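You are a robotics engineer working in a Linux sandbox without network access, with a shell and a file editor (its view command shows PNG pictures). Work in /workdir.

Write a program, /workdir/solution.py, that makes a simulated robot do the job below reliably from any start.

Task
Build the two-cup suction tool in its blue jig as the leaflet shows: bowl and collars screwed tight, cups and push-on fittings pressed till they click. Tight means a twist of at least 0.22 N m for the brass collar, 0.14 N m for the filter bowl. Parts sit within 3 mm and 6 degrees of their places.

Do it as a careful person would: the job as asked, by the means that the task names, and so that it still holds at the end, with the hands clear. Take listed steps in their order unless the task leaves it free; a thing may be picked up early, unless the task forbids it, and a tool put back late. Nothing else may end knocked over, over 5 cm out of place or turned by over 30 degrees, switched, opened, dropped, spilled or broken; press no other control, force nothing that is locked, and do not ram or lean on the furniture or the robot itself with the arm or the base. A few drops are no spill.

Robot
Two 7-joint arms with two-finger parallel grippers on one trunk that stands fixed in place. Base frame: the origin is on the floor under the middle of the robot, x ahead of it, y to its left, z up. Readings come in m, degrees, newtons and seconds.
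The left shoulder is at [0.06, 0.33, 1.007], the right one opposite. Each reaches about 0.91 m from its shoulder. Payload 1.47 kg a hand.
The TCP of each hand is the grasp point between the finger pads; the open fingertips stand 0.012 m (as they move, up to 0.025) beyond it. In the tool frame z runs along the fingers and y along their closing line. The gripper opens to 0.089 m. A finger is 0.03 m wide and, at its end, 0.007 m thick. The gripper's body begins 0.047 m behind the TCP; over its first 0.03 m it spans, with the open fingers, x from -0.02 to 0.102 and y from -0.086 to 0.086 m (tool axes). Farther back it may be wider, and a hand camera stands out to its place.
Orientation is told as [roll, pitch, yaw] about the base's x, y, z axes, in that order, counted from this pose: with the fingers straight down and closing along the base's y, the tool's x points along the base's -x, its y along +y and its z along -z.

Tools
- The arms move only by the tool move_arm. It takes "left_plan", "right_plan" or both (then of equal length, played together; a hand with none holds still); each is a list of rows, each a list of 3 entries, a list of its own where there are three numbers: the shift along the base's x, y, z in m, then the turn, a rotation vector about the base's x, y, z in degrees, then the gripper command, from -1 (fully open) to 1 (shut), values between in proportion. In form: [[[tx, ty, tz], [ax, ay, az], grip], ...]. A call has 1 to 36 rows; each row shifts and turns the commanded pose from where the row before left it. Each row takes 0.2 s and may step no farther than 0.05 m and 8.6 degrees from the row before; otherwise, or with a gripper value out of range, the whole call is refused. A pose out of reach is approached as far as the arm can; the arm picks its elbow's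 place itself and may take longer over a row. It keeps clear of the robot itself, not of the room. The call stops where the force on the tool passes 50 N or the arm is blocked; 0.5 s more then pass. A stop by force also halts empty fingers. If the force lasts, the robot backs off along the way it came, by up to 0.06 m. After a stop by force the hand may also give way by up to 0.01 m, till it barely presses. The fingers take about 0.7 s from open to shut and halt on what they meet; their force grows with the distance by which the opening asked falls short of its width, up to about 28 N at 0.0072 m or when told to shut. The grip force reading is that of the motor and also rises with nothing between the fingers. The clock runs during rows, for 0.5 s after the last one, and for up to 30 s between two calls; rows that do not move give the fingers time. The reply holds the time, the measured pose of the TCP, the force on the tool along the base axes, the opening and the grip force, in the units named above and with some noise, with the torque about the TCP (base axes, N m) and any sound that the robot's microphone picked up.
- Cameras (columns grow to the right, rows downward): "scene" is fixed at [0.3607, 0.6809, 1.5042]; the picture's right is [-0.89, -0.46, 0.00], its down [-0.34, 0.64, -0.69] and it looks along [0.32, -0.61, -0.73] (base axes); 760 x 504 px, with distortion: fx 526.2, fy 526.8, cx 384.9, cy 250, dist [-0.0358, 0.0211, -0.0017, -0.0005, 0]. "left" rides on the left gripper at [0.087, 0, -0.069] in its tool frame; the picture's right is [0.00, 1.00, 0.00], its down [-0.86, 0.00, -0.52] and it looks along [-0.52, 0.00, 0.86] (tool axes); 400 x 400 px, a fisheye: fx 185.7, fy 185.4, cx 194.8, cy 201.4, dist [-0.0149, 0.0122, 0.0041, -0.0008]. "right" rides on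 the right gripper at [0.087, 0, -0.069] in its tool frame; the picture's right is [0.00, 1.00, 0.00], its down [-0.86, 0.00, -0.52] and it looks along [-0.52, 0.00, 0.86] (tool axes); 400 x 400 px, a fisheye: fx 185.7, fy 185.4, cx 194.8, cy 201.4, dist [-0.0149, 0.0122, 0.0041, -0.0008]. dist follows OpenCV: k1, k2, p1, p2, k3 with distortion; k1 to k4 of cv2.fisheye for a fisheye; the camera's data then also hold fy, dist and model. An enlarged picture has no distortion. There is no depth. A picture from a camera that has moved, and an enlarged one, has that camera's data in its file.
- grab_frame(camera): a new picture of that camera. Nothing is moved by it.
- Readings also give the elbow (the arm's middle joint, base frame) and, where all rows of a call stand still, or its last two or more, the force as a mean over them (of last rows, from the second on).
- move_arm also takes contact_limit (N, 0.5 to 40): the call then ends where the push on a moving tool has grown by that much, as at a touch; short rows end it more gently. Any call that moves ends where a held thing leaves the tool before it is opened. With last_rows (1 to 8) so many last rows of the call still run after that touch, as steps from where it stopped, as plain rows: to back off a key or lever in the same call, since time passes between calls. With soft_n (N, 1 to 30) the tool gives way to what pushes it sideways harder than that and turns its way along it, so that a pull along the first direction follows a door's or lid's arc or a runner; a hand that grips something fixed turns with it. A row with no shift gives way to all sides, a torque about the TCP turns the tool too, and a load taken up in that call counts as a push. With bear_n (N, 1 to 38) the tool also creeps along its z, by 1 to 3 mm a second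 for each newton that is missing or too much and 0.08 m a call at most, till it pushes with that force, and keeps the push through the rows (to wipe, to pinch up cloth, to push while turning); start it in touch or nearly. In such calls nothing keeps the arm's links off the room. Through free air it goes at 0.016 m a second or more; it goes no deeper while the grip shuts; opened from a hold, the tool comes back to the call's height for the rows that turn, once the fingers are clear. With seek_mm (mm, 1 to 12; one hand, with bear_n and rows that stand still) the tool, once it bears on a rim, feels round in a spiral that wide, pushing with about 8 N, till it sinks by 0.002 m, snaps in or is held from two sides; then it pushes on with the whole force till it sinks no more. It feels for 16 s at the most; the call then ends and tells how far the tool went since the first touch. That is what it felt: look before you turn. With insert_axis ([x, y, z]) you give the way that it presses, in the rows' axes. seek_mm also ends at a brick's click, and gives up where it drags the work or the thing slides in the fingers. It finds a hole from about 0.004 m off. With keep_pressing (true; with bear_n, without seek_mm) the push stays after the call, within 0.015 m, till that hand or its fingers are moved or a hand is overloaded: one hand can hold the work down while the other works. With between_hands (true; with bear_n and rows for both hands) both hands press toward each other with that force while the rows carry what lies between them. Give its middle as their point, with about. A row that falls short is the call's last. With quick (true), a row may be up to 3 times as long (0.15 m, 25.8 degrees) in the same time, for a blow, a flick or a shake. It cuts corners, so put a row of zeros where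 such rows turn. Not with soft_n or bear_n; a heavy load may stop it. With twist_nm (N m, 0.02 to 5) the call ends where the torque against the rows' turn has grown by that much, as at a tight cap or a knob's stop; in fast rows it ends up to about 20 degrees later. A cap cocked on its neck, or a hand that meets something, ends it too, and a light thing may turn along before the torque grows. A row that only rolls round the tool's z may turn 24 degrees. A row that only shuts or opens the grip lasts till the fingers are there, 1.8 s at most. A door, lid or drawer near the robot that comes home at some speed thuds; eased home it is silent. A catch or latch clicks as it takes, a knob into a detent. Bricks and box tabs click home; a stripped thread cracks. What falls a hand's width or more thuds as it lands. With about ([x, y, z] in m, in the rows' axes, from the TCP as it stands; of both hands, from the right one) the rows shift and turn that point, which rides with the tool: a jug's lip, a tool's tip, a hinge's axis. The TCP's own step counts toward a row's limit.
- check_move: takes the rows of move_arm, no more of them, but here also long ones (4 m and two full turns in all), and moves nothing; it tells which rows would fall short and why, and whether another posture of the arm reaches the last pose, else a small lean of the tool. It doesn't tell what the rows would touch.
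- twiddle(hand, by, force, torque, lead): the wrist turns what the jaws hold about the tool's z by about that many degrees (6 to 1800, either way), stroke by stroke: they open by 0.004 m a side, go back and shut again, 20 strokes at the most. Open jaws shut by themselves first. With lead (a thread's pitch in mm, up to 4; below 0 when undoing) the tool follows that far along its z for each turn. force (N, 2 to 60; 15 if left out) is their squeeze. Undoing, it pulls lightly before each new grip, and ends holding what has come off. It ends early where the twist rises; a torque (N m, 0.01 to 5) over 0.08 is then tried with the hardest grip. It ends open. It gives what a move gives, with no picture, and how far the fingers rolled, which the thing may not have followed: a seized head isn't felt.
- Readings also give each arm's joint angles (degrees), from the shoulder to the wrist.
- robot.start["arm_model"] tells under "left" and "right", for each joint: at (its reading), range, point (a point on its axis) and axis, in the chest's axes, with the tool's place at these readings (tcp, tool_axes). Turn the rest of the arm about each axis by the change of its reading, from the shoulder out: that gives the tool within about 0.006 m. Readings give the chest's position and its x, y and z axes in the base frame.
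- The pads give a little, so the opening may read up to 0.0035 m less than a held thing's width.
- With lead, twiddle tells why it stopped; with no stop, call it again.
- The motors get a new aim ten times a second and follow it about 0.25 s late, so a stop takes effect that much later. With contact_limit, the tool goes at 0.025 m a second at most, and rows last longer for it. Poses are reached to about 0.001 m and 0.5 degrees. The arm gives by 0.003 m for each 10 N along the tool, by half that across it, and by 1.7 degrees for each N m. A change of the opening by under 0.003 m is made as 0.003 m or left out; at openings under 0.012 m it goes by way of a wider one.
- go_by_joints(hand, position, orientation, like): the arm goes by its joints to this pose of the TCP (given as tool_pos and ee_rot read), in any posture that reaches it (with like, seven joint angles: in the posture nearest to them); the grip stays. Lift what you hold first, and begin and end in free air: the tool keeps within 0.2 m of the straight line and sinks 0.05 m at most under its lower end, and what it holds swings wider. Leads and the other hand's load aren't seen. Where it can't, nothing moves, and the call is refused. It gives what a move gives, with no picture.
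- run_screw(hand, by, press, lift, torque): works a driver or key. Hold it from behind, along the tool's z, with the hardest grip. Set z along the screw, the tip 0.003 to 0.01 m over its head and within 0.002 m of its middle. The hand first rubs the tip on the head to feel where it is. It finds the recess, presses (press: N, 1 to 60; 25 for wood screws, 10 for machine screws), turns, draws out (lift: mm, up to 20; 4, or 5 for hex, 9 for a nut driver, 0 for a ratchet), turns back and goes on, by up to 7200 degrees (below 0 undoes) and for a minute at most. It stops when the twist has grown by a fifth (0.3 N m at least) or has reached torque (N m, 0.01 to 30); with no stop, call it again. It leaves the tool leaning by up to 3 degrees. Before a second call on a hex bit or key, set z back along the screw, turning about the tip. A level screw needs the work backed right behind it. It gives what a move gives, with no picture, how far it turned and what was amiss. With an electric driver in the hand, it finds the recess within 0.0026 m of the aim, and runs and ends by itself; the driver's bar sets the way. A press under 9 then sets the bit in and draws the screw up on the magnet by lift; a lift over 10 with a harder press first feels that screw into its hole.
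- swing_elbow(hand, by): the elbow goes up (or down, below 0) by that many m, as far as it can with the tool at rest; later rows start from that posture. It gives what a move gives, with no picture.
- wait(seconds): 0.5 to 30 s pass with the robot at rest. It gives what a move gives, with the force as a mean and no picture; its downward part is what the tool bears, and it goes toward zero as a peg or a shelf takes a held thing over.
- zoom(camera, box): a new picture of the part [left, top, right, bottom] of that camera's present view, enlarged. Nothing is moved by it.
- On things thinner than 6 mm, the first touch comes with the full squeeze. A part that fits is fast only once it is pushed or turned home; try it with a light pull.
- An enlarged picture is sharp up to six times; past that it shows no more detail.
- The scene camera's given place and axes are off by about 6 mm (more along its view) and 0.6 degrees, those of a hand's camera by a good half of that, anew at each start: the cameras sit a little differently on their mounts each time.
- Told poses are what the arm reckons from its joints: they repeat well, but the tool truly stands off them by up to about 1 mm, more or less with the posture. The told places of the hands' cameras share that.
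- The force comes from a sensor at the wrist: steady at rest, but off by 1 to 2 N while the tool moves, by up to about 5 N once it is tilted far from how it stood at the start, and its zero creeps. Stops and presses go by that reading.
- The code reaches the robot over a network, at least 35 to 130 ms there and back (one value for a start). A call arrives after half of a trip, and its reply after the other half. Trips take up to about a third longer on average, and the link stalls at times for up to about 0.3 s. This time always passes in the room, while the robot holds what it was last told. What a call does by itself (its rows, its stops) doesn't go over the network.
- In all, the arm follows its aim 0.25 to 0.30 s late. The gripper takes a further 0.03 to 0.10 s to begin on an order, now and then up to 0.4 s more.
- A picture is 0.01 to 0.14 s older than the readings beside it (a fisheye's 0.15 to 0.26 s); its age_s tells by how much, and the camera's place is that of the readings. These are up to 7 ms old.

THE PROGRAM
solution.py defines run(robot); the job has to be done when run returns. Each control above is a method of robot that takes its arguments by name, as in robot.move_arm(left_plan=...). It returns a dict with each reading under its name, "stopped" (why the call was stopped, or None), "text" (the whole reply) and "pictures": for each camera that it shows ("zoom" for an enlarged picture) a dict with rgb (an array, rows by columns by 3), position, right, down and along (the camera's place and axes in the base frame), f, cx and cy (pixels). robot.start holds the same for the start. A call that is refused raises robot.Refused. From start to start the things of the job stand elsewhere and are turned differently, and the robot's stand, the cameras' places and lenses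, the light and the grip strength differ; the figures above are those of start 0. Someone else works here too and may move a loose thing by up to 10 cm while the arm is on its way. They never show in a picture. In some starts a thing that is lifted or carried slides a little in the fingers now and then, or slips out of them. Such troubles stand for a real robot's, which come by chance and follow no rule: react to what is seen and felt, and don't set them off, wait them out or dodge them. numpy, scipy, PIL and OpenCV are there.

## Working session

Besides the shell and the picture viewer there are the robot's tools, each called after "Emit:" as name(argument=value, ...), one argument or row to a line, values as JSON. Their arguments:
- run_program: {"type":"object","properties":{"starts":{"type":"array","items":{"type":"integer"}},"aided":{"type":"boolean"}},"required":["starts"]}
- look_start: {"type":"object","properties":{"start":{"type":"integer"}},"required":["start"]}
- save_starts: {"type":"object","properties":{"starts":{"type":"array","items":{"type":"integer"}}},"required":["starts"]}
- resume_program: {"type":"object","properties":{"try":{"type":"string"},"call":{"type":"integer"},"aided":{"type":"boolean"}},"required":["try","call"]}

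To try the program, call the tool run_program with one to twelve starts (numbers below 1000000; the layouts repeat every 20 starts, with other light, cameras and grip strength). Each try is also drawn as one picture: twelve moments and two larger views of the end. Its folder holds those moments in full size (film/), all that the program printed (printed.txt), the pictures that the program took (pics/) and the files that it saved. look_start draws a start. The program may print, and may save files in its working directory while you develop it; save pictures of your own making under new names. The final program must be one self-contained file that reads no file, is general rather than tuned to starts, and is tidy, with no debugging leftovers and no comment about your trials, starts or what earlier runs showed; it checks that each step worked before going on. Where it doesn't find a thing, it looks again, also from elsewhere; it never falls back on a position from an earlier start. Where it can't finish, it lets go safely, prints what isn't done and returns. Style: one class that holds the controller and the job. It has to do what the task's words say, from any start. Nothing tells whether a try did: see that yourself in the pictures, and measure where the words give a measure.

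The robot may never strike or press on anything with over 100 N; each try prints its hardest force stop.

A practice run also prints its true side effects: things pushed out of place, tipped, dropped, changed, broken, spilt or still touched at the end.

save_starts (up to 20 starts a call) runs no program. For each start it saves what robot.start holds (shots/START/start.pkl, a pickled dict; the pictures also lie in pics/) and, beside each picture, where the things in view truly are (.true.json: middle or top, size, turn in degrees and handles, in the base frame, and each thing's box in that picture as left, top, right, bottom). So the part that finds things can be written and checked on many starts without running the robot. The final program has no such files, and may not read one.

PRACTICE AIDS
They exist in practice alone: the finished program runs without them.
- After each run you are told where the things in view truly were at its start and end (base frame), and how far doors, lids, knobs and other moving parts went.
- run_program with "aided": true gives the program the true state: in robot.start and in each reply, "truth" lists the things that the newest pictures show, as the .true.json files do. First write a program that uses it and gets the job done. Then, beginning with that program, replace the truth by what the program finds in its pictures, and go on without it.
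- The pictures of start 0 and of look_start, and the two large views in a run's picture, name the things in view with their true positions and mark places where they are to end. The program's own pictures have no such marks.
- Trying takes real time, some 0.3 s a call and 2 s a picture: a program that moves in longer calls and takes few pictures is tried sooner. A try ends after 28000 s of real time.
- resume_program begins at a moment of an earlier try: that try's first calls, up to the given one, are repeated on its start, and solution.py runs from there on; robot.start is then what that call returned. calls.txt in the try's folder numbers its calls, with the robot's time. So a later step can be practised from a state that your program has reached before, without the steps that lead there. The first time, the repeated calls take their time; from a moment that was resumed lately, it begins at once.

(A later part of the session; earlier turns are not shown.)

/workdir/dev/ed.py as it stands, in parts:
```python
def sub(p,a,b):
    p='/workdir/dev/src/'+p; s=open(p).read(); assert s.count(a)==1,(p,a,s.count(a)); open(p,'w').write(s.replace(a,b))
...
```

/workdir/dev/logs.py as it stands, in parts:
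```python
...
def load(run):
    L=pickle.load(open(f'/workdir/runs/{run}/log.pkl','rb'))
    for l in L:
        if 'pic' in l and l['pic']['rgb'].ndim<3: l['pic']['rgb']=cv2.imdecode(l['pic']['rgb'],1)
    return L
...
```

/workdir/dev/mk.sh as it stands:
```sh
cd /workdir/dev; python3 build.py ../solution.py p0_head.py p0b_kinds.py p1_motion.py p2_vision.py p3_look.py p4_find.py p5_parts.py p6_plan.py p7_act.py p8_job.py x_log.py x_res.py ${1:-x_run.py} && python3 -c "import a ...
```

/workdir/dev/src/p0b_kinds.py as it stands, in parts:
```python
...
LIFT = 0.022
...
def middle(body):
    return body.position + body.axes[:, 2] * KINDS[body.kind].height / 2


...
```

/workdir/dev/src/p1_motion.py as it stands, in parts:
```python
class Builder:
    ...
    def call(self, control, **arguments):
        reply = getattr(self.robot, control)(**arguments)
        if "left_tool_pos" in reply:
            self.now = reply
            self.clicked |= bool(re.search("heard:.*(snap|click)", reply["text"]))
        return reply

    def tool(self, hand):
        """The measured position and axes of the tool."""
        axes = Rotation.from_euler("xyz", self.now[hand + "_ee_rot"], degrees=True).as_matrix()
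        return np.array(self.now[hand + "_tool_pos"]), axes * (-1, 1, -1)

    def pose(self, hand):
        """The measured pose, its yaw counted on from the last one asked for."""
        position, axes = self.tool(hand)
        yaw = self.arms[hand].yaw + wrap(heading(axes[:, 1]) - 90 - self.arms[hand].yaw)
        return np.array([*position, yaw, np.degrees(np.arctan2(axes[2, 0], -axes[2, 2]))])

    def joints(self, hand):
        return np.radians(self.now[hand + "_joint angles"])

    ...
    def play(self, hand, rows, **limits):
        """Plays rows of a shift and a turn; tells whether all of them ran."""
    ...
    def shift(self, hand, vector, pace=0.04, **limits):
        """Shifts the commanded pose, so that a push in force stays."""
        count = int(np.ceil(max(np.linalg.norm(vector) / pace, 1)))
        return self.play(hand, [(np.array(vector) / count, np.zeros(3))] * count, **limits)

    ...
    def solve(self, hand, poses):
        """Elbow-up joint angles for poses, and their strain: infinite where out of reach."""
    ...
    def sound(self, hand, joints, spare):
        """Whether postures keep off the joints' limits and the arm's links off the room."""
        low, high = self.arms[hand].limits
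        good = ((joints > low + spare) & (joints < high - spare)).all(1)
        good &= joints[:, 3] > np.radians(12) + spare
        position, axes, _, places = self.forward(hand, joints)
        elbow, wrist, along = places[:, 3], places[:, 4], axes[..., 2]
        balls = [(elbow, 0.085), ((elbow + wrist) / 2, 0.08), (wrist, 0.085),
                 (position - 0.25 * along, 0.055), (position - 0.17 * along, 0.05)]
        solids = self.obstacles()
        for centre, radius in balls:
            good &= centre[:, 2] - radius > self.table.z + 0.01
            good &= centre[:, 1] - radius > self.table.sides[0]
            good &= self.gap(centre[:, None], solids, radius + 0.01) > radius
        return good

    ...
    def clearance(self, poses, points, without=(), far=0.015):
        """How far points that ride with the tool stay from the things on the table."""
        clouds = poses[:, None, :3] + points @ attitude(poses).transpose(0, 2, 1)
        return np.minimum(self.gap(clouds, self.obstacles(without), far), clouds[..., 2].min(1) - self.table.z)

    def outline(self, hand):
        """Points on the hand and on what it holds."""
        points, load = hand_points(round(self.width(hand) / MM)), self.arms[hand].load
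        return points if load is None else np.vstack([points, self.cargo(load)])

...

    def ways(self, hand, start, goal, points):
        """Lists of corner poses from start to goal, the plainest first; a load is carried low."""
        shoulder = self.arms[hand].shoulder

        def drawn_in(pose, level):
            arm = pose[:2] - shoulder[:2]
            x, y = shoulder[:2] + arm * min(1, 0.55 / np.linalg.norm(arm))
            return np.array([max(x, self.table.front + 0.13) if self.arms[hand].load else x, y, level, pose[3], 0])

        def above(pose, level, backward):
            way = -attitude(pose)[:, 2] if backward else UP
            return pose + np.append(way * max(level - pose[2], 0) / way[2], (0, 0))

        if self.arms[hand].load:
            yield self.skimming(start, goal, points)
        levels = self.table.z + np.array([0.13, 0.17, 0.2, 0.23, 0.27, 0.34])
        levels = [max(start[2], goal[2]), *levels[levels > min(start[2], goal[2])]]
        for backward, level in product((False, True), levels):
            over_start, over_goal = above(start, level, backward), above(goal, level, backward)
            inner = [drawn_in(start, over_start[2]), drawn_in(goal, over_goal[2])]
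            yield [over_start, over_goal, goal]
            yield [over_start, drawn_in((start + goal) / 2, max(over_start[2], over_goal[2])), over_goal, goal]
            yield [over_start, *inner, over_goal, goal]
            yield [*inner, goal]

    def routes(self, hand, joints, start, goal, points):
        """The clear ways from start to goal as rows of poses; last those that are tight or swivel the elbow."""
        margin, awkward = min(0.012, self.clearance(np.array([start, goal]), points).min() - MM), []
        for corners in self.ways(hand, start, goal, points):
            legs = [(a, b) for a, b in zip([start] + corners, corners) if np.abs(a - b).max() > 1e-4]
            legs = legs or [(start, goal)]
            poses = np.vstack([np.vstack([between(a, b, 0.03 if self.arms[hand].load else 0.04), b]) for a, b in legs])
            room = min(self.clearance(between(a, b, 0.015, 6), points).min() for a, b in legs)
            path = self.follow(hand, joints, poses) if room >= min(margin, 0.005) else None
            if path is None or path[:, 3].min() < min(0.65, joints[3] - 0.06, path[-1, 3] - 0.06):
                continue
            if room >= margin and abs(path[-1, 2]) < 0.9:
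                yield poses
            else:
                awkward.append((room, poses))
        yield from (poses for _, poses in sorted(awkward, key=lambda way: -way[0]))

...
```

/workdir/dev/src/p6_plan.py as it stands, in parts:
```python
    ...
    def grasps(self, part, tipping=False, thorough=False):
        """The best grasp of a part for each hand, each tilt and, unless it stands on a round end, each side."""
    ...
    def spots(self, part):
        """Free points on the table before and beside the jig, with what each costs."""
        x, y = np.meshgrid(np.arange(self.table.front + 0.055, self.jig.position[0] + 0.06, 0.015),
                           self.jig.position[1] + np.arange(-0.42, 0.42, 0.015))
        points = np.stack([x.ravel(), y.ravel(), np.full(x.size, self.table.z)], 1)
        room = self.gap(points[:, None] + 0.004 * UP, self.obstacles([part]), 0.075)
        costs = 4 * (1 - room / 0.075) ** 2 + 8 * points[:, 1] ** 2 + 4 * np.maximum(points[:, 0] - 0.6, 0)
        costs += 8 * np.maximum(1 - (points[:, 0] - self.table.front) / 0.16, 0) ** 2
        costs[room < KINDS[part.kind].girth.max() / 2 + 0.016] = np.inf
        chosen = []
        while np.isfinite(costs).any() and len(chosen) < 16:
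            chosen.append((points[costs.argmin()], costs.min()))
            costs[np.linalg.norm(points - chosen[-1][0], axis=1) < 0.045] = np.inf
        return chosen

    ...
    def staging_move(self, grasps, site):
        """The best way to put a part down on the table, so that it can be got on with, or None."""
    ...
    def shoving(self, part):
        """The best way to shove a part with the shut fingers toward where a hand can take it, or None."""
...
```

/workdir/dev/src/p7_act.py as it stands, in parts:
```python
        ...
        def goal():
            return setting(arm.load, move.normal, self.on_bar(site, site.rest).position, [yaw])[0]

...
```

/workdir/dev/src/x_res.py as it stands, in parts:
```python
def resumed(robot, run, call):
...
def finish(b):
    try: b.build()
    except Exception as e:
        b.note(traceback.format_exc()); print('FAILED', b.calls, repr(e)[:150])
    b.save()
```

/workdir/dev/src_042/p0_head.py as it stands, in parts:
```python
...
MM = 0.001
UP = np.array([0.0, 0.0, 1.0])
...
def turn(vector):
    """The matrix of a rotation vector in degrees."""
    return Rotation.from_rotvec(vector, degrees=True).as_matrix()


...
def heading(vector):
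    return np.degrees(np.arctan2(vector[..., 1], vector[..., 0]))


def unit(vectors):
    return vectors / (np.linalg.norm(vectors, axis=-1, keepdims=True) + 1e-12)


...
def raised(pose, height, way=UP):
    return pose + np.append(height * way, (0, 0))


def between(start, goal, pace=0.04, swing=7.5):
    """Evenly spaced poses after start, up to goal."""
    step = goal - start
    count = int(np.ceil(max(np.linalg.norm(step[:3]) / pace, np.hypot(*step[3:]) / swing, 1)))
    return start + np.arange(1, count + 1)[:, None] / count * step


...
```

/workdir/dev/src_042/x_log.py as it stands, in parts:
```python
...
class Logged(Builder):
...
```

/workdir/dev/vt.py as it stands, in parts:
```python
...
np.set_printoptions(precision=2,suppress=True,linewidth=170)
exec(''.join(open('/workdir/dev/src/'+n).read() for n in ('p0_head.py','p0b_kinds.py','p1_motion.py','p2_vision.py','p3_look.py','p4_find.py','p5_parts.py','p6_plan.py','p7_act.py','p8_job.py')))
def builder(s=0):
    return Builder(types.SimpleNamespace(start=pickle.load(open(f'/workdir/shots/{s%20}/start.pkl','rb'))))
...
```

```bash
cd /workdir/dev; python3 - <<'E'
from ed import *
sub('p1_motion.py',"good &= joints[:, 3] > np.radians(12) + spare","good &= joints[:, 3] > np.radians(21) + spare / 2")
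sub('p1_motion.py',"    def ways(self, hand, start, goal, points):","    def plain_ways(self, hand, start, goal, points):")
sub('p1_motion.py',"    def routes(self",'''    def sidesteps(self, hand, pose, points):
        """Where an arm is too stretched to rise far from a pose: the best clear steps toward its shoulder."""
        if np.isfinite(self.solve(hand, raised(pose, 0.12)[None])[1][0]):
            return []
        inward = heading(self.arms[hand].shoulder - pose[:3])
        poses = np.array([raised(pose, 1, far * turn([0, 0, inward + angle])[:, 0] + up * UP)
                          for far, angle, up in product((0.06, 0.12), range(-75, 76, 15), (0, 0.025))])
        strain = self.solve(hand, raised(poses, 0.08))[1]
        room = np.array([self.clearance(between(pose, aside, 0.01), points).min() for aside in poses])
        costs = strain - 1000 * room
        return poses[np.argsort(costs)[:min(np.isfinite(costs).sum(), 2)]]

    def ways(self, hand, start, goal, points):
        yield from self.plain_ways(hand, start, goal, points)
        for aside in self.sidesteps(hand, start, points):
            yield from ([aside, *corners] for corners in self.plain_ways(hand, aside, goal, points))
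        for aside in self.sidesteps(hand, goal, points):
            yield from ([*corners, goal] for corners in self.plain_ways(hand, start, aside, points))

    def routes(self''')
sub('p6_plan.py',"        costs += 8 * np.maximum(1 - (points[:, 0] - self.table.front) / 0.16, 0) ** 2\n","        costs += 8 * np.maximum(1 - (points[:, 0] - self.table.front) / 0.16, 0) ** 2\n        costs += 2 * np.linalg.norm(points - middle(part), axis=1)\n")
E
cat > t58.py <<'E'
from vt import *
np.set_printoptions(precision=3)
run='043_start82'
S=pickle.load(open(f'/workdir/runs/{run}/states.pkl','rb')); b=builder(82); vars(b).update(pickle.loads(S[70])); b.note=print
h='left'; b.jig=b.arms[h].jig
p=[p for p in b.loose if p.kind=='bowl'][0]; site=b.steps[1][0]
t=time.time()
G=b.grasps(p,thorough=True)
for g in G: print(g.hand,g.pose,g.cost,g.offset,g.skew)
m=b.staging_move(G,site); print(m and (m.pose,m.goal.pose,m.cost),time.time()-t)
s=b.shoving(p); print(s.hand,s.pose,s.way,s.cost,time.time()-t)
b.loose=[o for o in b.loose if o is not p]
def test(start,goal,q,width,load):
    b.width=lambda h:width; b.arms[h].load=load
    t=time.time(); pts=b.outline(h); print('side',b.sidesteps(h,start,pts), b.clearance(start[None],pts))
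    for r in b.routes(h,q,start,goal,pts):
        print(len(r),r[:8],time.time()-t); break
    else: print('none',time.time()-t)
test(np.array([.859,.287,.902,145.3,25]),b.arms[h].rest,np.radians([-1.1,72.5,2.4,21.2,13.1,66.2,-38.7]),0.025,None)
if m:
    st=raised(m.pose,LIFT); test(st,raised(m.goal.pose,LIFT),b.solve(h,st[None])[0][0],0.034,m.held)
E
OMP_NUM_THREADS=1 python3 t58.py
```

```text
left [  0.862   0.288   0.781 325.701 -25.   ] 12.25687576560639 (0.007, 1) 15
left [  0.862   0.288   0.781 145.701  25.   ] 11.817131011736056 (0.007, 1) 15
left [  0.861   0.288   0.781 145.701  30.   ] 18.611967526162722 (0.007, 1) 15
(array([  0.862,   0.288,   0.781, 145.701,  25.   ]), array([ 0.674, -0.012,  0.781, 80.   , 25.   ]), np.float64(19.824399485232636)) 2.8911540508270264
left [  0.85    0.34    0.784 157.5    25.   ] [-0.    -0.025  0.   ] 27.382179249579305 13.156978607177734
side [[  0.77    0.207   0.927 145.3    25.   ]
 [  0.758   0.352   0.927 145.3    25.   ]] [0.015]
17 [[  0.859   0.287   0.91  145.3    25.   ]
 [  0.859   0.287   0.91  145.3    25.   ]
 [  0.823   0.294   0.922 147.779  23.214]
 [  0.788   0.302   0.934 150.257  21.429]
 [  0.752   0.309   0.946 152.736  19.643]
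 [  0.716   0.316   0.959 155.214  17.857]
 [  0.681   0.324   0.971 157.693  16.071]
 [  0.645   0.331   0.983 160.171  14.286]] 0.14111852645874023
side [[  0.837   0.405   0.803 145.701  25.   ]
 [  0.837   0.405   0.828 145.701  25.   ]] [0.005]
49 [[  0.855   0.317   0.803 145.701  25.   ]
 [  0.849   0.346   0.803 145.701  25.   ]
 [  0.843   0.376   0.803 145.701  25.   ]
 [  0.837   0.405   0.803 145.701  25.   ]
 [  0.837   0.405   0.803 145.701  25.   ]
 [  0.83    0.387   0.803 142.844  25.   ]
 [  0.823   0.369   0.803 139.988  25.   ]
 [  0.823   0.369   0.803 139.988  25.   ]] 1.3667259216308594
```

```bash
cd /workdir/dev; cat > src/x_e1.py <<'E'

def run(robot):
    b = Logged(robot); b.steps = b.steps[:2]
    b.screw = lambda site: setattr(site, 'foot', site.seat)
    finish(b)
E
sh mk.sh x_e1.py
```

```text
2198 ../solution.py
```

Emit:
run_program(
  starts=[82,62,42,22],
  aided=true,
)

```text
start 82: the program ran to its end; ended at 276 s after 166 calls; force stops 0; side effects: none; picture: runs/045_start82/film.png
truly, at the start (base frame, m): guide bush middle [0.638, 0.445, 0.748], turned -87.0 degrees; stem spring middle [0.55, 0.32, 0.752], turned 62.0 degrees; stem sleeve middle [0.723, 0.432, 0.753], turned -174.0 degrees; guide bush middle [0.57, -0.148, 0.748], turned 36.0 degrees; stem spring middle [0.571, 0.16, 0.752], turned -35.0 degrees; stem sleeve middle [0.809, -0.052, 0.753], turned -137.0 degrees; filter element middle [0.616, 0.265, 0.755], turned -177.0 degrees; brass collar middle [0.676, 0.253, 0.746], turned -146.0 degrees; bellows cup middle [0.641, 0.37, 0.752], turned -135.0 degrees; brass collar middle [0.619, 0.104, 0.746], turned -71.0 degrees; bellows cup middle [0.654, -0.094, 0.752], turned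 50.0 degrees; filter bowl middle [0.859, 0.288, 0.757], turned -49.0 degrees; vacuum sensor middle [0.689, 0.15, 0.752], turned -126.0 degrees; vacuum ejector middle [0.751, -0.121, 0.753], turned -83.0 degrees; bronze silencer middle [0.677, 0.081, 0.749], turned 101.0 degrees
truly, at the end (base frame, m): guide bush middle [0.638, 0.445, 0.748], turned -87.0 degrees; stem spring middle [0.55, 0.32, 0.752], turned 62.0 degrees; stem sleeve middle [0.723, 0.432, 0.753], turned -174.0 degrees; guide bush middle [0.57, -0.148, 0.748], turned 36.0 degrees; stem spring middle [0.571, 0.16, 0.752], turned -35.0 degrees; stem sleeve middle [0.809, -0.052, 0.753], turned -137.0 degrees; filter element middle [0.779, 0.2, 0.83], turned -160.0 degrees; brass collar middle [0.676, 0.253, 0.746], turned -146.0 degrees; bellows cup middle [0.641, 0.37, 0.752], turned -135.0 degrees; brass collar middle [0.619, 0.104, 0.746], turned -71.0 degrees; bellows cup middle [0.654, -0.094, 0.752], turned 50.0 degrees; filter bowl middle [0.78, 0.2, 0.835], turned -168.0 degrees; vacuum sensor middle [0.689, 0.15, 0.752], turned -126.0 degrees; vacuum ejector middle [0.751, -0.121, 0.753], turned -83.0 degrees; bronze silencer middle [0.677, 0.081, 0.749], turned 101.0 degrees
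The suction tool is built.

start 62: the program ran to its end; ended at 255 s after 163 calls; force stops 0; side effects: none; picture: runs/045_start62/film.png
truly, at the start (base frame, m): guide bush middle [0.638, 0.446, 0.748], turned -87.0 degrees; stem spring middle [0.55, 0.32, 0.752], turned 62.0 degrees; stem sleeve middle [0.723, 0.433, 0.753], turned -174.0 degrees; guide bush middle [0.57, -0.147, 0.748], turned 36.0 degrees; stem spring middle [0.571, 0.16, 0.752], turned -35.0 degrees; stem sleeve middle [0.809, -0.051, 0.753], turned -137.0 degrees; filter element middle [0.616, 0.265, 0.755], turned -177.0 degrees; brass collar middle [0.676, 0.254, 0.746], turned -146.0 degrees; bellows cup middle [0.641, 0.37, 0.752], turned -135.0 degrees; brass collar middle [0.619, 0.104, 0.746], turned -71.0 degrees; bellows cup middle [0.654, -0.094, 0.752], turned 50.0 degrees; filter bowl middle [0.859, 0.288, 0.757], turned -49.0 degrees; vacuum sensor middle [0.689, 0.15, 0.752], turned -126.0 degrees; vacuum ejector middle [0.751, -0.12, 0.753], turned -83.0 degrees; bronze silencer middle [0.677, 0.081, 0.749], turned 101.0 degrees; tool bar middle [0.78, 0.14, 0.825], turned -90.0 degrees
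truly, at the end (base frame, m): guide bush middle [0.638, 0.446, 0.748], turned -87.0 degrees; stem spring middle [0.55, 0.32, 0.752], turned 62.0 degrees; stem sleeve middle [0.723, 0.433, 0.753], turned -174.0 degrees; guide bush middle [0.57, -0.147, 0.748], turned 36.0 degrees; stem spring middle [0.571, 0.16, 0.752], turned -35.0 degrees; stem sleeve middle [0.809, -0.051, 0.753], turned -137.0 degrees; filter element middle [0.78, 0.2, 0.83], turned -161.0 degrees; brass collar middle [0.676, 0.254, 0.746], turned -146.0 degrees; bellows cup middle [0.641, 0.37, 0.752], turned -135.0 degrees; brass collar middle [0.619, 0.104, 0.746], turned -71.0 degrees; bellows cup middle [0.654, -0.094, 0.752], turned 50.0 degrees; filter bowl middle [0.78, 0.2, 0.835], turned -154.0 degrees; vacuum sensor middle [0.689, 0.15, 0.752], turned -126.0 degrees; vacuum ejector middle [0.751, -0.12, 0.753], turned -83.0 degrees; bronze silencer middle [0.677, 0.081, 0.749], turned 101.0 degrees
The suction tool is built.

start 42: the program ran to its end; ended at 356 s after 216 calls; force stops 0; side effects: none; picture: runs/045_start42/film.png
truly, at the start (base frame, m): guide bush middle [0.638, 0.445, 0.748], turned -87.0 degrees; stem spring middle [0.55, 0.32, 0.752], turned 62.0 degrees; stem sleeve middle [0.723, 0.432, 0.753], turned -174.0 degrees; guide bush middle [0.57, -0.148, 0.748], turned 36.0 degrees; stem spring middle [0.571, 0.16, 0.752], turned -35.0 degrees; stem sleeve middle [0.809, -0.052, 0.753], turned -137.0 degrees; filter element middle [0.616, 0.265, 0.755], turned -177.0 degrees; brass collar middle [0.676, 0.253, 0.746], turned -146.0 degrees; bellows cup middle [0.641, 0.37, 0.752], turned -135.0 degrees; brass collar middle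 [0.619, 0.104, 0.746], turned -71.0 degrees; bellows cup middle [0.654, -0.094, 0.752], turned 50.0 degrees; filter bowl middle [0.859, 0.288, 0.757], turned -49.0 degrees; vacuum sensor middle [0.689, 0.15, 0.752], turned -126.0 degrees; vacuum ejector middle [0.751, -0.121, 0.753], turned -83.0 degrees; bronze silencer middle [0.677, 0.081, 0.749], turned 101.0 degrees
truly, at the end (base frame, m): guide bush middle [0.638, 0.445, 0.748], turned -87.0 degrees; stem spring middle [0.55, 0.32, 0.752], turned 62.0 degrees; stem sleeve middle [0.723, 0.432, 0.753], turned -174.0 degrees; guide bush middle [0.57, -0.148, 0.748], turned 36.0 degrees; stem spring middle [0.571, 0.16, 0.752], turned -35.0 degrees; stem sleeve middle [0.809, -0.052, 0.753], turned -137.0 degrees; filter element middle [0.781, 0.2, 0.83], turned -151.0 degrees; brass collar middle [0.676, 0.253, 0.746], turned -146.0 degrees; bellows cup middle [0.641, 0.37, 0.752], turned -135.0 degrees; brass collar middle [0.619, 0.104, 0.746], turned -71.0 degrees; bellows cup middle [0.654, -0.094, 0.752], turned 50.0 degrees; filter bowl middle [0.78, 0.2, 0.835], turned 80.0 degrees; vacuum sensor middle [0.689, 0.15, 0.752], turned -126.0 degrees; vacuum ejector middle [0.751, -0.121, 0.753], turned -83.0 degrees; bronze silencer middle [0.677, 0.081, 0.749], turned 101.0 degrees
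The suction tool is built.

start 22: the program ran to its end; ended at 333 s after 203 calls; force stops 0; side effects: none; picture: runs/045_start22/film.png
truly, at the start (base frame, m): guide bush middle [0.638, 0.445, 0.748], turned -87.0 degrees; stem spring middle [0.55, 0.32, 0.752], turned 62.0 degrees; stem sleeve middle [0.723, 0.432, 0.753], turned -174.0 degrees; guide bush middle [0.57, -0.148, 0.748], turned 36.0 degrees; stem spring middle [0.571, 0.16, 0.752], turned -35.0 degrees; stem sleeve middle [0.809, -0.052, 0.753], turned -137.0 degrees; filter element middle [0.616, 0.265, 0.755], turned -177.0 degrees; brass collar middle [0.676, 0.253, 0.746], turned -146.0 degrees; bellows cup middle [0.641, 0.37, 0.752], turned -135.0 degrees; brass collar middle [0.619, 0.104, 0.746], turned -71.0 degrees; bellows cup middle [0.654, -0.094, 0.752], turned 50.0 degrees; filter bowl middle [0.859, 0.288, 0.757], turned -49.0 degrees; vacuum sensor middle [0.689, 0.15, 0.752], turned -126.0 degrees; vacuum ejector middle [0.751, -0.121, 0.753], turned -83.0 degrees; bronze silencer middle [0.677, 0.081, 0.749], turned 101.0 degrees
truly, at the end (base frame, m): guide bush middle [0.638, 0.445, 0.748], turned -87.0 degrees; stem spring middle [0.55, 0.32, 0.752], turned 62.0 degrees; stem sleeve middle [0.723, 0.432, 0.753], turned -174.0 degrees; guide bush middle [0.57, -0.148, 0.748], turned 36.0 degrees; stem spring middle [0.571, 0.16, 0.752], turned -35.0 degrees; stem sleeve middle [0.809, -0.052, 0.753], turned -137.0 degrees; filter element middle [0.78, 0.2, 0.83], turned -147.0 degrees; brass collar middle [0.676, 0.253, 0.746], turned -146.0 degrees; bellows cup middle [0.641, 0.37, 0.752], turned -135.0 degrees; brass collar middle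 [0.619, 0.104, 0.746], turned -71.0 degrees; bellows cup middle [0.654, -0.094, 0.752], turned 50.0 degrees; filter bowl middle [0.78, 0.2, 0.835], turned -170.0 degrees; vacuum sensor middle [0.689, 0.15, 0.752], turned -126.0 degrees; vacuum ejector middle [0.751, -0.121, 0.753], turned -83.0 degrees; bronze silencer middle [0.677, 0.081, 0.749], turned 101.0 degrees
The suction tool is built.
```

```bash
cd /workdir/runs; for r in 045_start42 045_start22 045_start82; do echo "== $r"; grep -E "TROUBLE|SLID|MISFIND|HUNT|move|STOP" $r/notes.txt | awk '$1>=68' | cut -c1-150; done; for a in 72:935:1013 75:915:969; do IFS=: read s x y <<<$a; echo == $s; awk -v x=$x -v y=$y '$1>=x && $1<=y' 043_start$s/notes.txt | cut -c1-110; done
```

```text
== 045_start42
70 107 move left bowl [  0.862   0.286   0.781 145.383  25.   ] [ 0.674  0.     0.781 80.    25.   ] 20.105
81 132 STOP stopped in row 3 (left hand): the held thing left the tool; the commanded pose is now the measured one
81 133 TROUBLE the left hand was stopped as it rose: stopped in row 3 (left hand): the held thing left the tool; the commanded pose is now the measure
83 136 HUNT bowl [0.863 0.285 0.805]
86 138 HUNTED True [([0.861, 0.311, 0.757], 91)]
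86 138 move left bowl [  0.858   0.313   0.782 324.188 -25.   ] [  0.675   0.009   0.782 260.    -25.   ] 16.825
102 177 move left filter [  0.612   0.267   0.779 180.     20.   ] [  0.777   0.2     0.854 195.     20.   ] 0.51
110 189 TROUBLE the fingers did not close on the filter
111 190 HUNT filter [0.615 0.267 0.755]
114 193 HUNTED True [([0.687, 0.325, 0.755], 0)]
114 193 move left filter [  0.683   0.326   0.779 165.     20.   ] [  0.777   0.2     0.854 195.     20.   ] 0.556
143 230 move right bowl [  0.672  -0.009   0.77  259.988  45.   ] [  0.666   0.013   0.776 320.    -45.   ] 3.357
150 242 move right bowl [  0.691   0.002   0.769 169.222  20.   ] [  0.69   -0.188   0.769 100.     20.   ] 9.184
166 271 move right bowl [  0.673  -0.006   0.77   79.988 -30.   ] [  0.665   0.013   0.774 140.     60.   ] 3.513
171 277 move right bowl [  0.675  -0.193   0.768 190.394  55.   ] [  0.667   0.011   0.777 320.    -35.   ] 3.362
187 312 move left bowl [  0.673   0.006   0.792 155.355  20.   ] [  0.778   0.199   0.866 195.     20.   ] 0.467
== 045_start22
70 106 move left bowl [  0.862   0.286   0.781 145.712  25.   ] [ 0.675  0.002  0.781 80.    25.   ] 19.883
89 150 move left filter [  0.612   0.266   0.779 180.     20.   ] [  0.777   0.2     0.854 195.     20.   ] 0.51
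97 163 TROUBLE the fingers did not close on the filter
98 164 HUNT filter [0.675 0.254 0.746]
101 167 MISFIND 28 bush brass collar [12.34  -0.746  7.   ] 0.478 0.212
101 167 MISFIND 28 filter brass collar [-12.253   1.976   3.   ] 0.389 0.139
101 167 HUNTED True [([0.647, 0.192, 0.755], 0)]
101 167 HUNT collar None
114 183 MISFIND 32 bush brass collar [-11.864  -2.857   7.   ] 0.61 0.284
134 221 HUNTED True [([0.676, 0.253, 0.746], 0), ([0.619, 0.104, 0.746], 0)]
134 221 move left filter [  0.643   0.193   0.779 165.     20.   ] [  0.777   0.2     0.854 195.     20.   ] 0.54
158 255 move right bowl [  0.673  -0.005   0.77  262.23   45.   ] [  0.666   0.013   0.776 320.    -45.   ] 3.211
176 288 move left bowl [  0.674   0.006   0.792 155.342  20.   ] [  0.778   0.201   0.866 195.     20.   ] 0.467
== 045_start82
70 110 move left bowl [  0.861   0.288   0.781 145.285  25.   ] [ 0.674  0.     0.781 80.    25.   ] 28.688
89 156 move left filter [  0.612   0.267   0.779 180.     20.   ] [  0.777   0.201   0.854 195.     20.   ] 0.509
118 194 move right bowl [  0.67   -0.009   0.77  244.627  45.   ] [  0.666  -0.      0.776 320.    -45.   ] 3.612
136 228 move left bowl [  0.673  -0.007   0.793 155.32   20.   ] [  0.78    0.199   0.866 195.     20.   ] 0.482
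== 72
937 1492 sink True 0.002 [ 2.494 -0.2    3.394]
940 1496 inspect cup 0.859 0.601
940 1496 advance cup 0
944 1499 bar 768 [ 0.005 -1.053  0.358  0.     0.     0.   ] 0.823
944 1499 barerr [-1.8 -0.2]
948 1506 sink False 1.771 [-0.104 -0.096  1.101]
949 1507 bear [-0.5 -0.1 -0.1] [1.195 0.303 2.599]
950 1508 bear [-0.2 -0.2 -0.2] [-0.504  0.203  4.698]
951 1509 bear [-0.1 -0.2 -0.1] [ 0.595 -0.197  6.597]
952 1509 bear [-0.1 -0.2 -0.1] [-0.005 -0.397  8.696]
953 1510 bear [ 0.  -0.1 -0.2] [-0.605 -0.697 10.495]
955 1512 bear [ 0.2 -0.2  0.1] [-0.404  0.803  2.799]
956 1513 bear [ 0.2 -0.3  0. ] [0.896 0.603 4.598]
957 1514 bear [ 0.1 -0.3  0. ] [0.295 0.403 6.597]
958 1514 bear [ 0.1 -0.1  0. ] [-0.106 -0.696  8.596]
959 1515 bear [ 0.   0.  -0.1] [ 0.794  0.204 10.194]
960 1516 bear [ 0.  -0.1 -0.2] [ 0.194 -0.096 12.093]
961 1517 bear [ 0.1 -0.2 -0.3] [-0.506 -0.497 13.892]
962 1518 bear [ 0.   0.  -0.3] [ 0.494 -0.797 15.09 ]
963 1518 bear [ 0.   0.1 -0.3] [-0.306 -0.497 16.989]
964 1519 bear [-0.1  0.  -0.4] [ 0.893  0.003 18.587]
965 1520 bear [-0.2 -0.2 -0.5] [ 0.294 -0.498 20.385]
966 1521 bear [-0.2 -0.2 -0.6] [-0.207 -0.597 22.384]
967 1522 bear [ 0.  -0.1 -0.7] [-0.907 -0.897 24.284]
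968 1523 bear [ 0.  -0.2 -0.8] [-0.707 -0.098 25.481]
969 1524 bear [-0.1 -0.3 -0.8] [ 0.493 -0.398 27.279]
970 1524 bear [-0.1 -0.3 -0.9] [-0.107 -0.798 29.077]
971 1525 bear [-0.1 -0.3 -1. ] [-0.807 -0.998 30.277]
972 1525 STOP stopped in row 1 (right hand): the arm was blocked; the commanded pose is now the measured one
973 1526 STOP stopped in row 3 (right hand): the held thing left the tool; the commanded pose is now the measu
974 1529 TROUBLE the cup did not click
975 1529 inspect cup 0.864 0.804
975 1529 advance cup 0
979 1533 bar 743 [ 0.537 -0.095  0.186  0.     0.     0.   ] 0.787
979 1533 barerr [-1.2 -0.3]
983 1540 sink False 1.771 [-0.399 -0.101  0.701]
984 1540 bear [-0.6 -0.4 -0.2] [0.301 0.299 2.599]
985 1541 bear [-0.3 -0.2 -0.3] [-0.5   -0.201  4.698]
986 1542 bear [-0.2 -0.3 -0.3] [ 0.098 -0.397  5.696]
987 1543 bear [-0.1 -0.2 -0.3] [-0.602 -0.298  8.096]
988 1544 bear [-0.2 -0.2 -0.3] [-0.002  0.002  9.794]
989 1544 bear [-0.3 -0.1 -0.4] [-0.202 -0.198 11.892]
991 1546 bear [0. 0. 0.] [ 0.198 -0.097  3.501]
992 1547 bear [0.1 0.2 0. ] [-0.602 -0.297  5.3  ]
993 1548 bear [0.1 0.1 0. ] [-0.201  0.701  7.097]
994 1549 bear [0.  0.1 0. ] [1.698 0.502 8.495]
995 1550 bear [ 0.1  0.1 -0.1] [-0.803 -0.497 10.695]
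996 1551 bear [ 0.1  0.  -0.1] [-0.002  0.601 12.593]
997 1551 bear [-0.4  0.   0. ] [ 0.997  0.302 14.19 ]
998 1552 bear [-0.2 -0.1 -0.1] [-0.703  0.202 16.29 ]
999 1553 bear [-0.2  0.  -0.1] [-0.203 -0.398 17.887]
1000 1554 bear [-0.1  0.  -0.6] [-0.803  0.102 19.186]
1001 1555 bear [-0.2  0.  -0.6] [-0.104  0.502 20.983]
1002 1556 bear [-0.2  0.1 -0.7] [-0.604 -0.397 22.883]
1003 1556 bear [-0.4  0.1 -0.8] [ 0.596  0.802 23.68 ]
1004 1557 bear [-0.6  0.  -0.9] [-0.105  0.602 25.779]
1005 1558 bear [-0.4  0.1 -0.9] [-0.605  0.202 27.479]
1006 1559 bear [-0.4  0.2 -1. ] [-2.105 -0.397 29.477]
1007 1560 bear [-0.6  0.2 -1.1] [-1.304 -0.199 31.075]
1008 1561 bear [-0.7  0.4 -1.2] [-2.205  0.302 33.073]
1009 1561 STOP stopped in row 1 (right hand): the arm was blocked; the commanded pose is now the measured one
1009 1561 HEARD ['heard: snap']
1010 1562 STOP stopped in row 1 (right hand): the held thing left the tool; the commanded pose is now the meas
== 75
918 1499 sink False 1.571 [-0.102  0.092  0.697]
919 1499 bear [ 0.   0.1 -0.1] [-0.203  0.292  2.499]
920 1500 bear [-0.4  0.1 -0.2] [-0.006  0.092  4.002]
921 1501 bear [-0.5  0.1 -0.2] [-0.107  0.091  5.703]
922 1502 bear [-0.2 -0.3 -0.3] [-0.307  0.291  7.404]
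923 1503 bear [-0.1 -0.2 -0.4] [-1.208 -0.709  9.605]
924 1504 bear [-0.2 -0.3 -0.5] [-0.109 -0.109 11.406]
926 1506 bear [-0.3  0.   0. ] [0.395 0.192 3.801]
927 1506 bear [ 0.   0.1 -0.1] [-0.405 -0.008  5.601]
928 1507 bear [ 0.   0.1 -0.2] [0.194 0.092 6.303]
929 1508 bear [-0.2 -0.2 -0.3] [-1.007 -0.109  9.104]
930 1509 bear [-0.3 -0.2 -0.3] [0.492 0.391 9.906]
931 1510 bear [-0.6 -0.1 -0.6] [ 0.091  0.091 11.806]
932 1511 bear [-0.5  0.  -0.8] [-0.409 -0.109 13.707]
933 1512 bear [-0.3  3.2 -4.1] [ 0.394  3.29  12.601]
934 1513 bear [-0.8  3.2 -4.3] [ 0.095  4.09  13.3  ]
935 1514 bear [-0.8  3.1 -4.4] [-0.308  4.187 15.801]
936 1515 bear [-0.8  2.9 -4.4] [-1.008  5.086 16.701]
937 1515 bear [-0.7  2.9 -4.5] [-1.808  4.486 18.701]
938 1516 bear [-0.8  2.7 -4.6] [-1.109  5.385 20.302]
939 1517 bear [-0.8  2.5 -4.6] [-1.909  5.185 22.302]
940 1518 bear [-0.9  2.6 -4.7] [-0.211  5.883 23.803]
941 1519 bear [-1.   4.3 -5.9] [-1.91   7.183 25.601]
942 1520 bear [-1.1  4.4 -5.8] [-1.61   7.783 26.401]
943 1521 bear [-1.2  4.3 -5.9] [-1.111  8.082 27.903]
944 1522 bear [-1.1  4.2 -6. ] [-2.211  8.382 29.502]
945 1522 STOP stopped in row 1 (right hand): the arm was blocked; the commanded pose is now the measured one
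946 1523 STOP stopped in row 3 (right hand): the held thing left the tool; the commanded pose is now the measu
947 1526 TROUBLE the cup did not click
948 1526 inspect cup 0.863 -0.402
948 1526 advance cup 0
952 1530 bar 767 [ 0.043  0.273 -0.2    0.     0.     0.   ] 0.888
952 1530 barerr [1.3 0.7]
957 1537 sink True -0.329 [-1.504 -0.601  5.905]
958 1538 bear [-0.2 -0.1  0. ] [-0.504  0.699  7.006]
959 1539 bear [-0.4  0.   0. ] [0.794 0.598 8.508]
960 1540 bear [-0.3  0.  -0.1] [-1.805  0.198 10.706]
961 1541 bear [-0.4  0.  -0.1] [-0.706 -0.102 12.208]
962 1541 bear [-0.5  0.  -0.1] [-1.507 -0.602 14.209]
963 1542 bear [-0.6 -0.1 -0.1] [-0.006  0.898 15.608]
964 1543 bear [-0.6 -0.1 -0.2] [-0.707  0.698 17.309]
965 1543 HEARD ['heard: snap']
965 1544 bear [-0.9 -0.2 -0.3] [-2.108 -1.103 19.708]
```

```bash
cd /workdir/runs; python3 - <<'E'
import glob,re,collections
R=collections.defaultdict(list); B=[]
for f in sorted(glob.glob('0[234]*/notes.txt')):
    if int(f[:3])<26: continue
    kind=None; F=0; n=0
    for l in open(f):
        w=l.split()
        if len(w)<3: continue
        if w[2]=='advance': kind=w[3]; F=0; n=0
        if w[2]=='sink': n=0
        if w[2]=='bear': F=float(re.findall(r'-?\d+\.?\d*',l)[-1]); n+=1
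        if w[2]=='HEARD' and 'snap' in l: R[kind].append((round(F),f.split('start')[1].split('/')[0]))
        if w[2]=='STOP' and 'blocked' in l: B.append((f.split('/')[0],kind,round(F),n,re.findall(r'\((\w+) hand',l)))
for k,v in R.items():
    s=sorted(v); print(k,len(s),[a for a,_ in s][::max(len(s)//12,1)],s[-6:])
print(B)
E
```

```text
sensor 52 [10, 12, 14, 15, 15, 17, 18, 20, 21, 22, 22, 23, 24] [(23, '69'), (24, '0'), (24, '14'), (24, '79'), (24, '8'), (25, '16')]
ejector 47 [14, 15, 17, 18, 19, 20, 21, 22, 23, 24, 25, 25, 27, 29, 30, 32] [(29, '4'), (30, '15'), (30, '63'), (30, '67'), (32, '35'), (32, '68')]
silencer 44 [0, 0, 12, 12, 14, 17, 17, 18, 19, 21, 22, 24, 25, 26, 27] [(26, '16'), (26, '25'), (26, '3'), (27, '6'), (27, '79'), (30, '13')]
cup 81 [10, 15, 17, 18, 20, 21, 23, 24, 26, 27, 29, 30, 30, 33] [(31, '61'), (31, '84'), (32, '78'), (33, '33'), (33, '72'), (34, '0')]
None 1 [0] [(0, '15')]
[('026_start15', 'silencer', 30, 17, ['left']), ('026_start8', 'cup', 39, 25, ['left']), ('027_start15', None, 0, 0, ['left']), ('027_start15', None, 0, 0, ['left']), ('043_start72', 'cup', 30, 22, ['right']), ('043_start72', 'cup', 33, 24, ['right']), ('043_start75', 'cup', 30, 25, ['right'])]
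```

```bash
cd /workdir/dev; cat > src/x_e1.py <<'E'

def run(robot):
    b = resumed(robot, '043_start72', 968); h = 'right'
    b.arms[h].opening = 0.044
    start = b.tool(h)[0]; inward = unit((b.arms[h].shoulder - start) * (1, 1, 0))
    print(start, b.now['right_force'], b.pose(h))
    for n in (28, 38):
        t = b.now['time']
        ok = b.play(h, [(np.zeros(3), np.zeros(3))] * 15, bear_n=n, insert_axis=unit(0.2 * inward - UP).tolist())
        print(n, ok, (b.tool(h)[0] - start) / MM, b.now['right_force'], b.now['time'] - t, b.clicked, b.now['text'][-420:])
    b.call('wait', seconds=1); print((b.tool(h)[0] - start) / MM, b.now['right_force'])
E
sh mk.sh x_e1.py
```

```text
2204 ../solution.py
```

Emit:
resume_program(
  try="runs/043_start72",
  call=968,
  aided=true,
)

```text
start 72: the program ran to its end; ended at 1532 s after 3 calls; force stops 0; side effects: suction cup is still touched; picture: runs/046_start72/film.png
truly, at the start (base frame, m): guide bush middle [0.599, 0.142, 0.748], turned -147.0 degrees; stem spring middle [0.559, 0.206, 0.752], turned 24.0 degrees; stem sleeve middle [0.548, 0.402, 0.753], turned 34.0 degrees; guide bush middle [0.718, -0.365, 0.748], turned -88.0 degrees; stem spring middle [0.541, -0.117, 0.752], turned -50.0 degrees; stem sleeve middle [0.606, 0.033, 0.753], turned 33.0 degrees; filter element middle [0.537, 0.094, 0.755], turned 168.0 degrees; brass collar middle [0.627, 0.351, 0.746], turned -97.0 degrees; bellows cup middle [0.752, 0.355, 0.752], turned 164.0 degrees; brass collar middle [0.538, -0.223, 0.746], turned -84.0 degrees; bellows cup middle [0.647, -0.211, 0.752], turned -95.0 degrees; filter bowl middle [0.56, 0.347, 0.757], turned 95.0 degrees; vacuum sensor middle [0.63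, 0.234, 0.752], turned 79.0 degrees; vacuum ejector middle [0.633, -0.075, 0.753], turned -6.0 degrees; bronze silencer middle [0.768, -0.181, 0.749], turned 132.0 degrees; tool bar middle [0.73, 0.09, 0.825], turned -90.0 degrees
truly, at the end (base frame, m): guide bush middle [0.73, 0.215, 0.814], turned -153.0 degrees; stem spring middle [0.73, 0.215, 0.834], turned 23.0 degrees; stem sleeve middle [0.73, 0.215, 0.859], turned 32.0 degrees; guide bush middle [0.729, -0.036, 0.814], turned -87.0 degrees; stem spring middle [0.73, -0.036, 0.834], turned -49.0 degrees; stem sleeve middle [0.73, -0.036, 0.859], turned 42.0 degrees; filter element middle [0.729, 0.149, 0.83], turned 144.0 degrees; brass collar middle [0.73, 0.215, 0.878], turned -107.0 degrees; bellows cup middle [0.73, 0.215, 0.897], turned 165.0 degrees; brass collar middle [0.73, -0.035, 0.878], turned -94.0 degrees; bellows cup middle [0.73, -0.035, 0.897], turned -92.0 degrees; filter bowl middle [0.73, 0.15, 0.83], turned -84.0 degrees; vacuum sensor middle [0.73, 0.09, 0.824], turned -90.0 degrees; vacuum ejector middle [0.73, 0.03, 0.824], turned -90.0 degrees; bronze silencer middle [0.73, 0.03, 0.846], turned -61.0 degrees; tool bar middle [0.73, 0.09, 0.826], turned -90.0 degrees
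[ 0.735 -0.034  0.938] [-0.3, 0.4, 25.4] [  0.735  -0.034   0.938 194.786  21.801]
28 True [-0.1 -0.2 -0.1] [0.2, 0.5, 28.9] 3.6000000000001364 False force: [0.2, 0.5, 28.9]
right_mean force: [0.32, -0.12, 27.93]
right_moment: [-0.01, 0.24, -0.03]
right_width: 0.0459
right_finger_force: 6.9
right_joint angles: [22.7, 40.2, 2.5, 72.4, -6.5, 45.8, 13.2]
right_elbow: [0.2698, -0.2398, 1.1971]
right joints allow a turn about the tool's z of: [180.0, -210.0]
chest position: [-0.0007, 0.0001, 1.0071]
chest axes: [[1.0, 0.0, 0.0007], [0.0, 1.0, 0.0], [-0.0007, 0.0, 1.0]]
38 False [-0.3 -0.9 -0.3] [-2.4, -0.3, 3.9] 4.2999999999999545 True _force: 1.1
right_joint angles: [22.6, 39.6, 2.5, 73.6, -6.5, 44.7, 13.4]
right_elbow: [0.2688, -0.2412, 1.199]
right joints allow a turn about the tool's z of: [180.0, -210.0]
chest position: [-0.0002, 0.0001, 1.0071]
chest axes: [[1.0, 0.0001, 0.0002], [-0.0001, 1.0, 0.0], [-0.0002, 0.0, 1.0]]
heard: snap
stops so far: 1
stopped in row 15 (right hand): the arm was blocked; the commanded pose is now the measured one
[-0.1 -0.8 -0.3] [-2.0, -0.2, 3.7]
```

```bash
cd /workdir/dev; cat > src/x_e1.py <<'E'

def run(robot):
    b = resumed(robot, '043_start72', 968); h = 'right'
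    b.arms[h].opening = 0.044
    start = b.tool(h)[0]; inward = unit((b.arms[h].shoulder - start) * (1, 1, 0)); way = unit(0.2 * inward - UP)
    def tell(*a):
        print(*a, (b.tool(h)[0] - start) / MM, b.now['right_force'], b.now.get('right_mean force'), round(b.now['time'], 1), b.clicked, b.now['stopped'])
    def load():
        for k in range(13): b.shift(h, 0.002 * way)
        tell('loaded')
    b.play(h, [(np.zeros(3), np.zeros(3))] * 30, bear_n=38, insert_axis=way.tolist()); tell('bear30')
    load()
    b.play(h, [(np.zeros(3), np.zeros(3))] * 10, bear_n=38, insert_axis=way.tolist()); tell('bear10')
    load()
    b.play(h, [(0.002 * way, np.zeros(3))] * 10 + [(np.zeros(3), np.zeros(3))] * 3); tell('rows')
    b.shift(h, 0.05 * UP, 0.01); b.shift(h, 0.05 * UP, 0.01)
E
sh mk.sh x_e1.py
```

```text
2209 ../solution.py
```

Emit:
resume_program(
  try="runs/043_start72",
  call=968,
  aided=true,
)

```text
start 72: the program ran to its end; ended at 1561 s after 31 calls; force stops 0; side effects: none; picture: runs/047_start72/film.png
truly, at the start (base frame, m): guide bush middle [0.599, 0.142, 0.748], turned -147.0 degrees; stem spring middle [0.559, 0.206, 0.752], turned 24.0 degrees; stem sleeve middle [0.548, 0.402, 0.753], turned 34.0 degrees; guide bush middle [0.718, -0.365, 0.748], turned -88.0 degrees; stem spring middle [0.541, -0.117, 0.752], turned -50.0 degrees; stem sleeve middle [0.606, 0.033, 0.753], turned 33.0 degrees; filter element middle [0.537, 0.094, 0.755], turned 168.0 degrees; brass collar middle [0.627, 0.351, 0.746], turned -97.0 degrees; bellows cup middle [0.752, 0.355, 0.752], turned 164.0 degrees; brass collar middle [0.538, -0.223, 0.746], turned -84.0 degrees; bellows cup middle [0.647, -0.211, 0.752], turned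 -95.0 degrees; filter bowl middle [0.56, 0.347, 0.757], turned 95.0 degrees; vacuum sensor middle [0.63, 0.234, 0.752], turned 79.0 degrees; vacuum ejector middle [0.633, -0.075, 0.753], turned -6.0 degrees; bronze silencer middle [0.768, -0.181, 0.749], turned 132.0 degrees; tool bar middle [0.73, 0.09, 0.825], turned -90.0 degrees
truly, at the end (base frame, m): guide bush middle [0.73, 0.215, 0.814], turned -153.0 degrees; stem spring middle [0.73, 0.215, 0.834], turned 23.0 degrees; stem sleeve middle [0.73, 0.215, 0.859], turned 32.0 degrees; guide bush middle [0.729, -0.036, 0.814], turned -87.0 degrees; stem spring middle [0.73, -0.036, 0.834], turned -49.0 degrees; stem sleeve middle [0.73, -0.036, 0.859], turned 42.0 degrees; filter element middle [0.729, 0.15, 0.83], turned 144.0 degrees; brass collar middle [0.73, 0.215, 0.878], turned -107.0 degrees; bellows cup middle [0.73, 0.215, 0.897], turned 165.0 degrees; brass collar middle [0.73, -0.035, 0.878], turned -94.0 degrees; bellows cup middle [0.73, -0.035, 0.897], turned -93.0 degrees; filter bowl middle [0.73, 0.15, 0.83], turned -84.0 degrees; vacuum sensor middle [0.73, 0.09, 0.824], turned -90.0 degrees; vacuum ejector middle [0.73, 0.03, 0.824], turned -90.0 degrees; bronze silencer middle [0.73, 0.03, 0.846], turned -61.0 degrees; tool bar middle [0.73, 0.09, 0.825], turned -90.0 degrees
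bear30 [-0.3 -0.7 -0.2] [-2.0, -0.2, 3.9] [-0.83, -1.22, 37.79] 1529.7 True stopped in row 30 (right hand): the arm was blocked; the commanded pose is now the measured one
loaded [-0.8 -1.5 -0.7] [1.5, 0.2, 21.5] None 1540.7 True None
bear10 [-0.9 -2.4 -0.2] [-1.9, -0.7, 3.3] [-0.86, -1.65, 35.07] 1543.9 True stopped in row 10 (right hand): the arm was blocked; the commanded pose is now the measured one
loaded [-1.1 -4.  -0.8] [1.6, -0.5, 21.0] None 1554.8 True None
rows [-0.5 -6.4 -0.9] [-1.5, -0.9, 4.0] [0.62, -1.98, 38.61] 1558.6 True stopped in row 13 (right hand): the arm was blocked; the commanded pose is now the measured one
```

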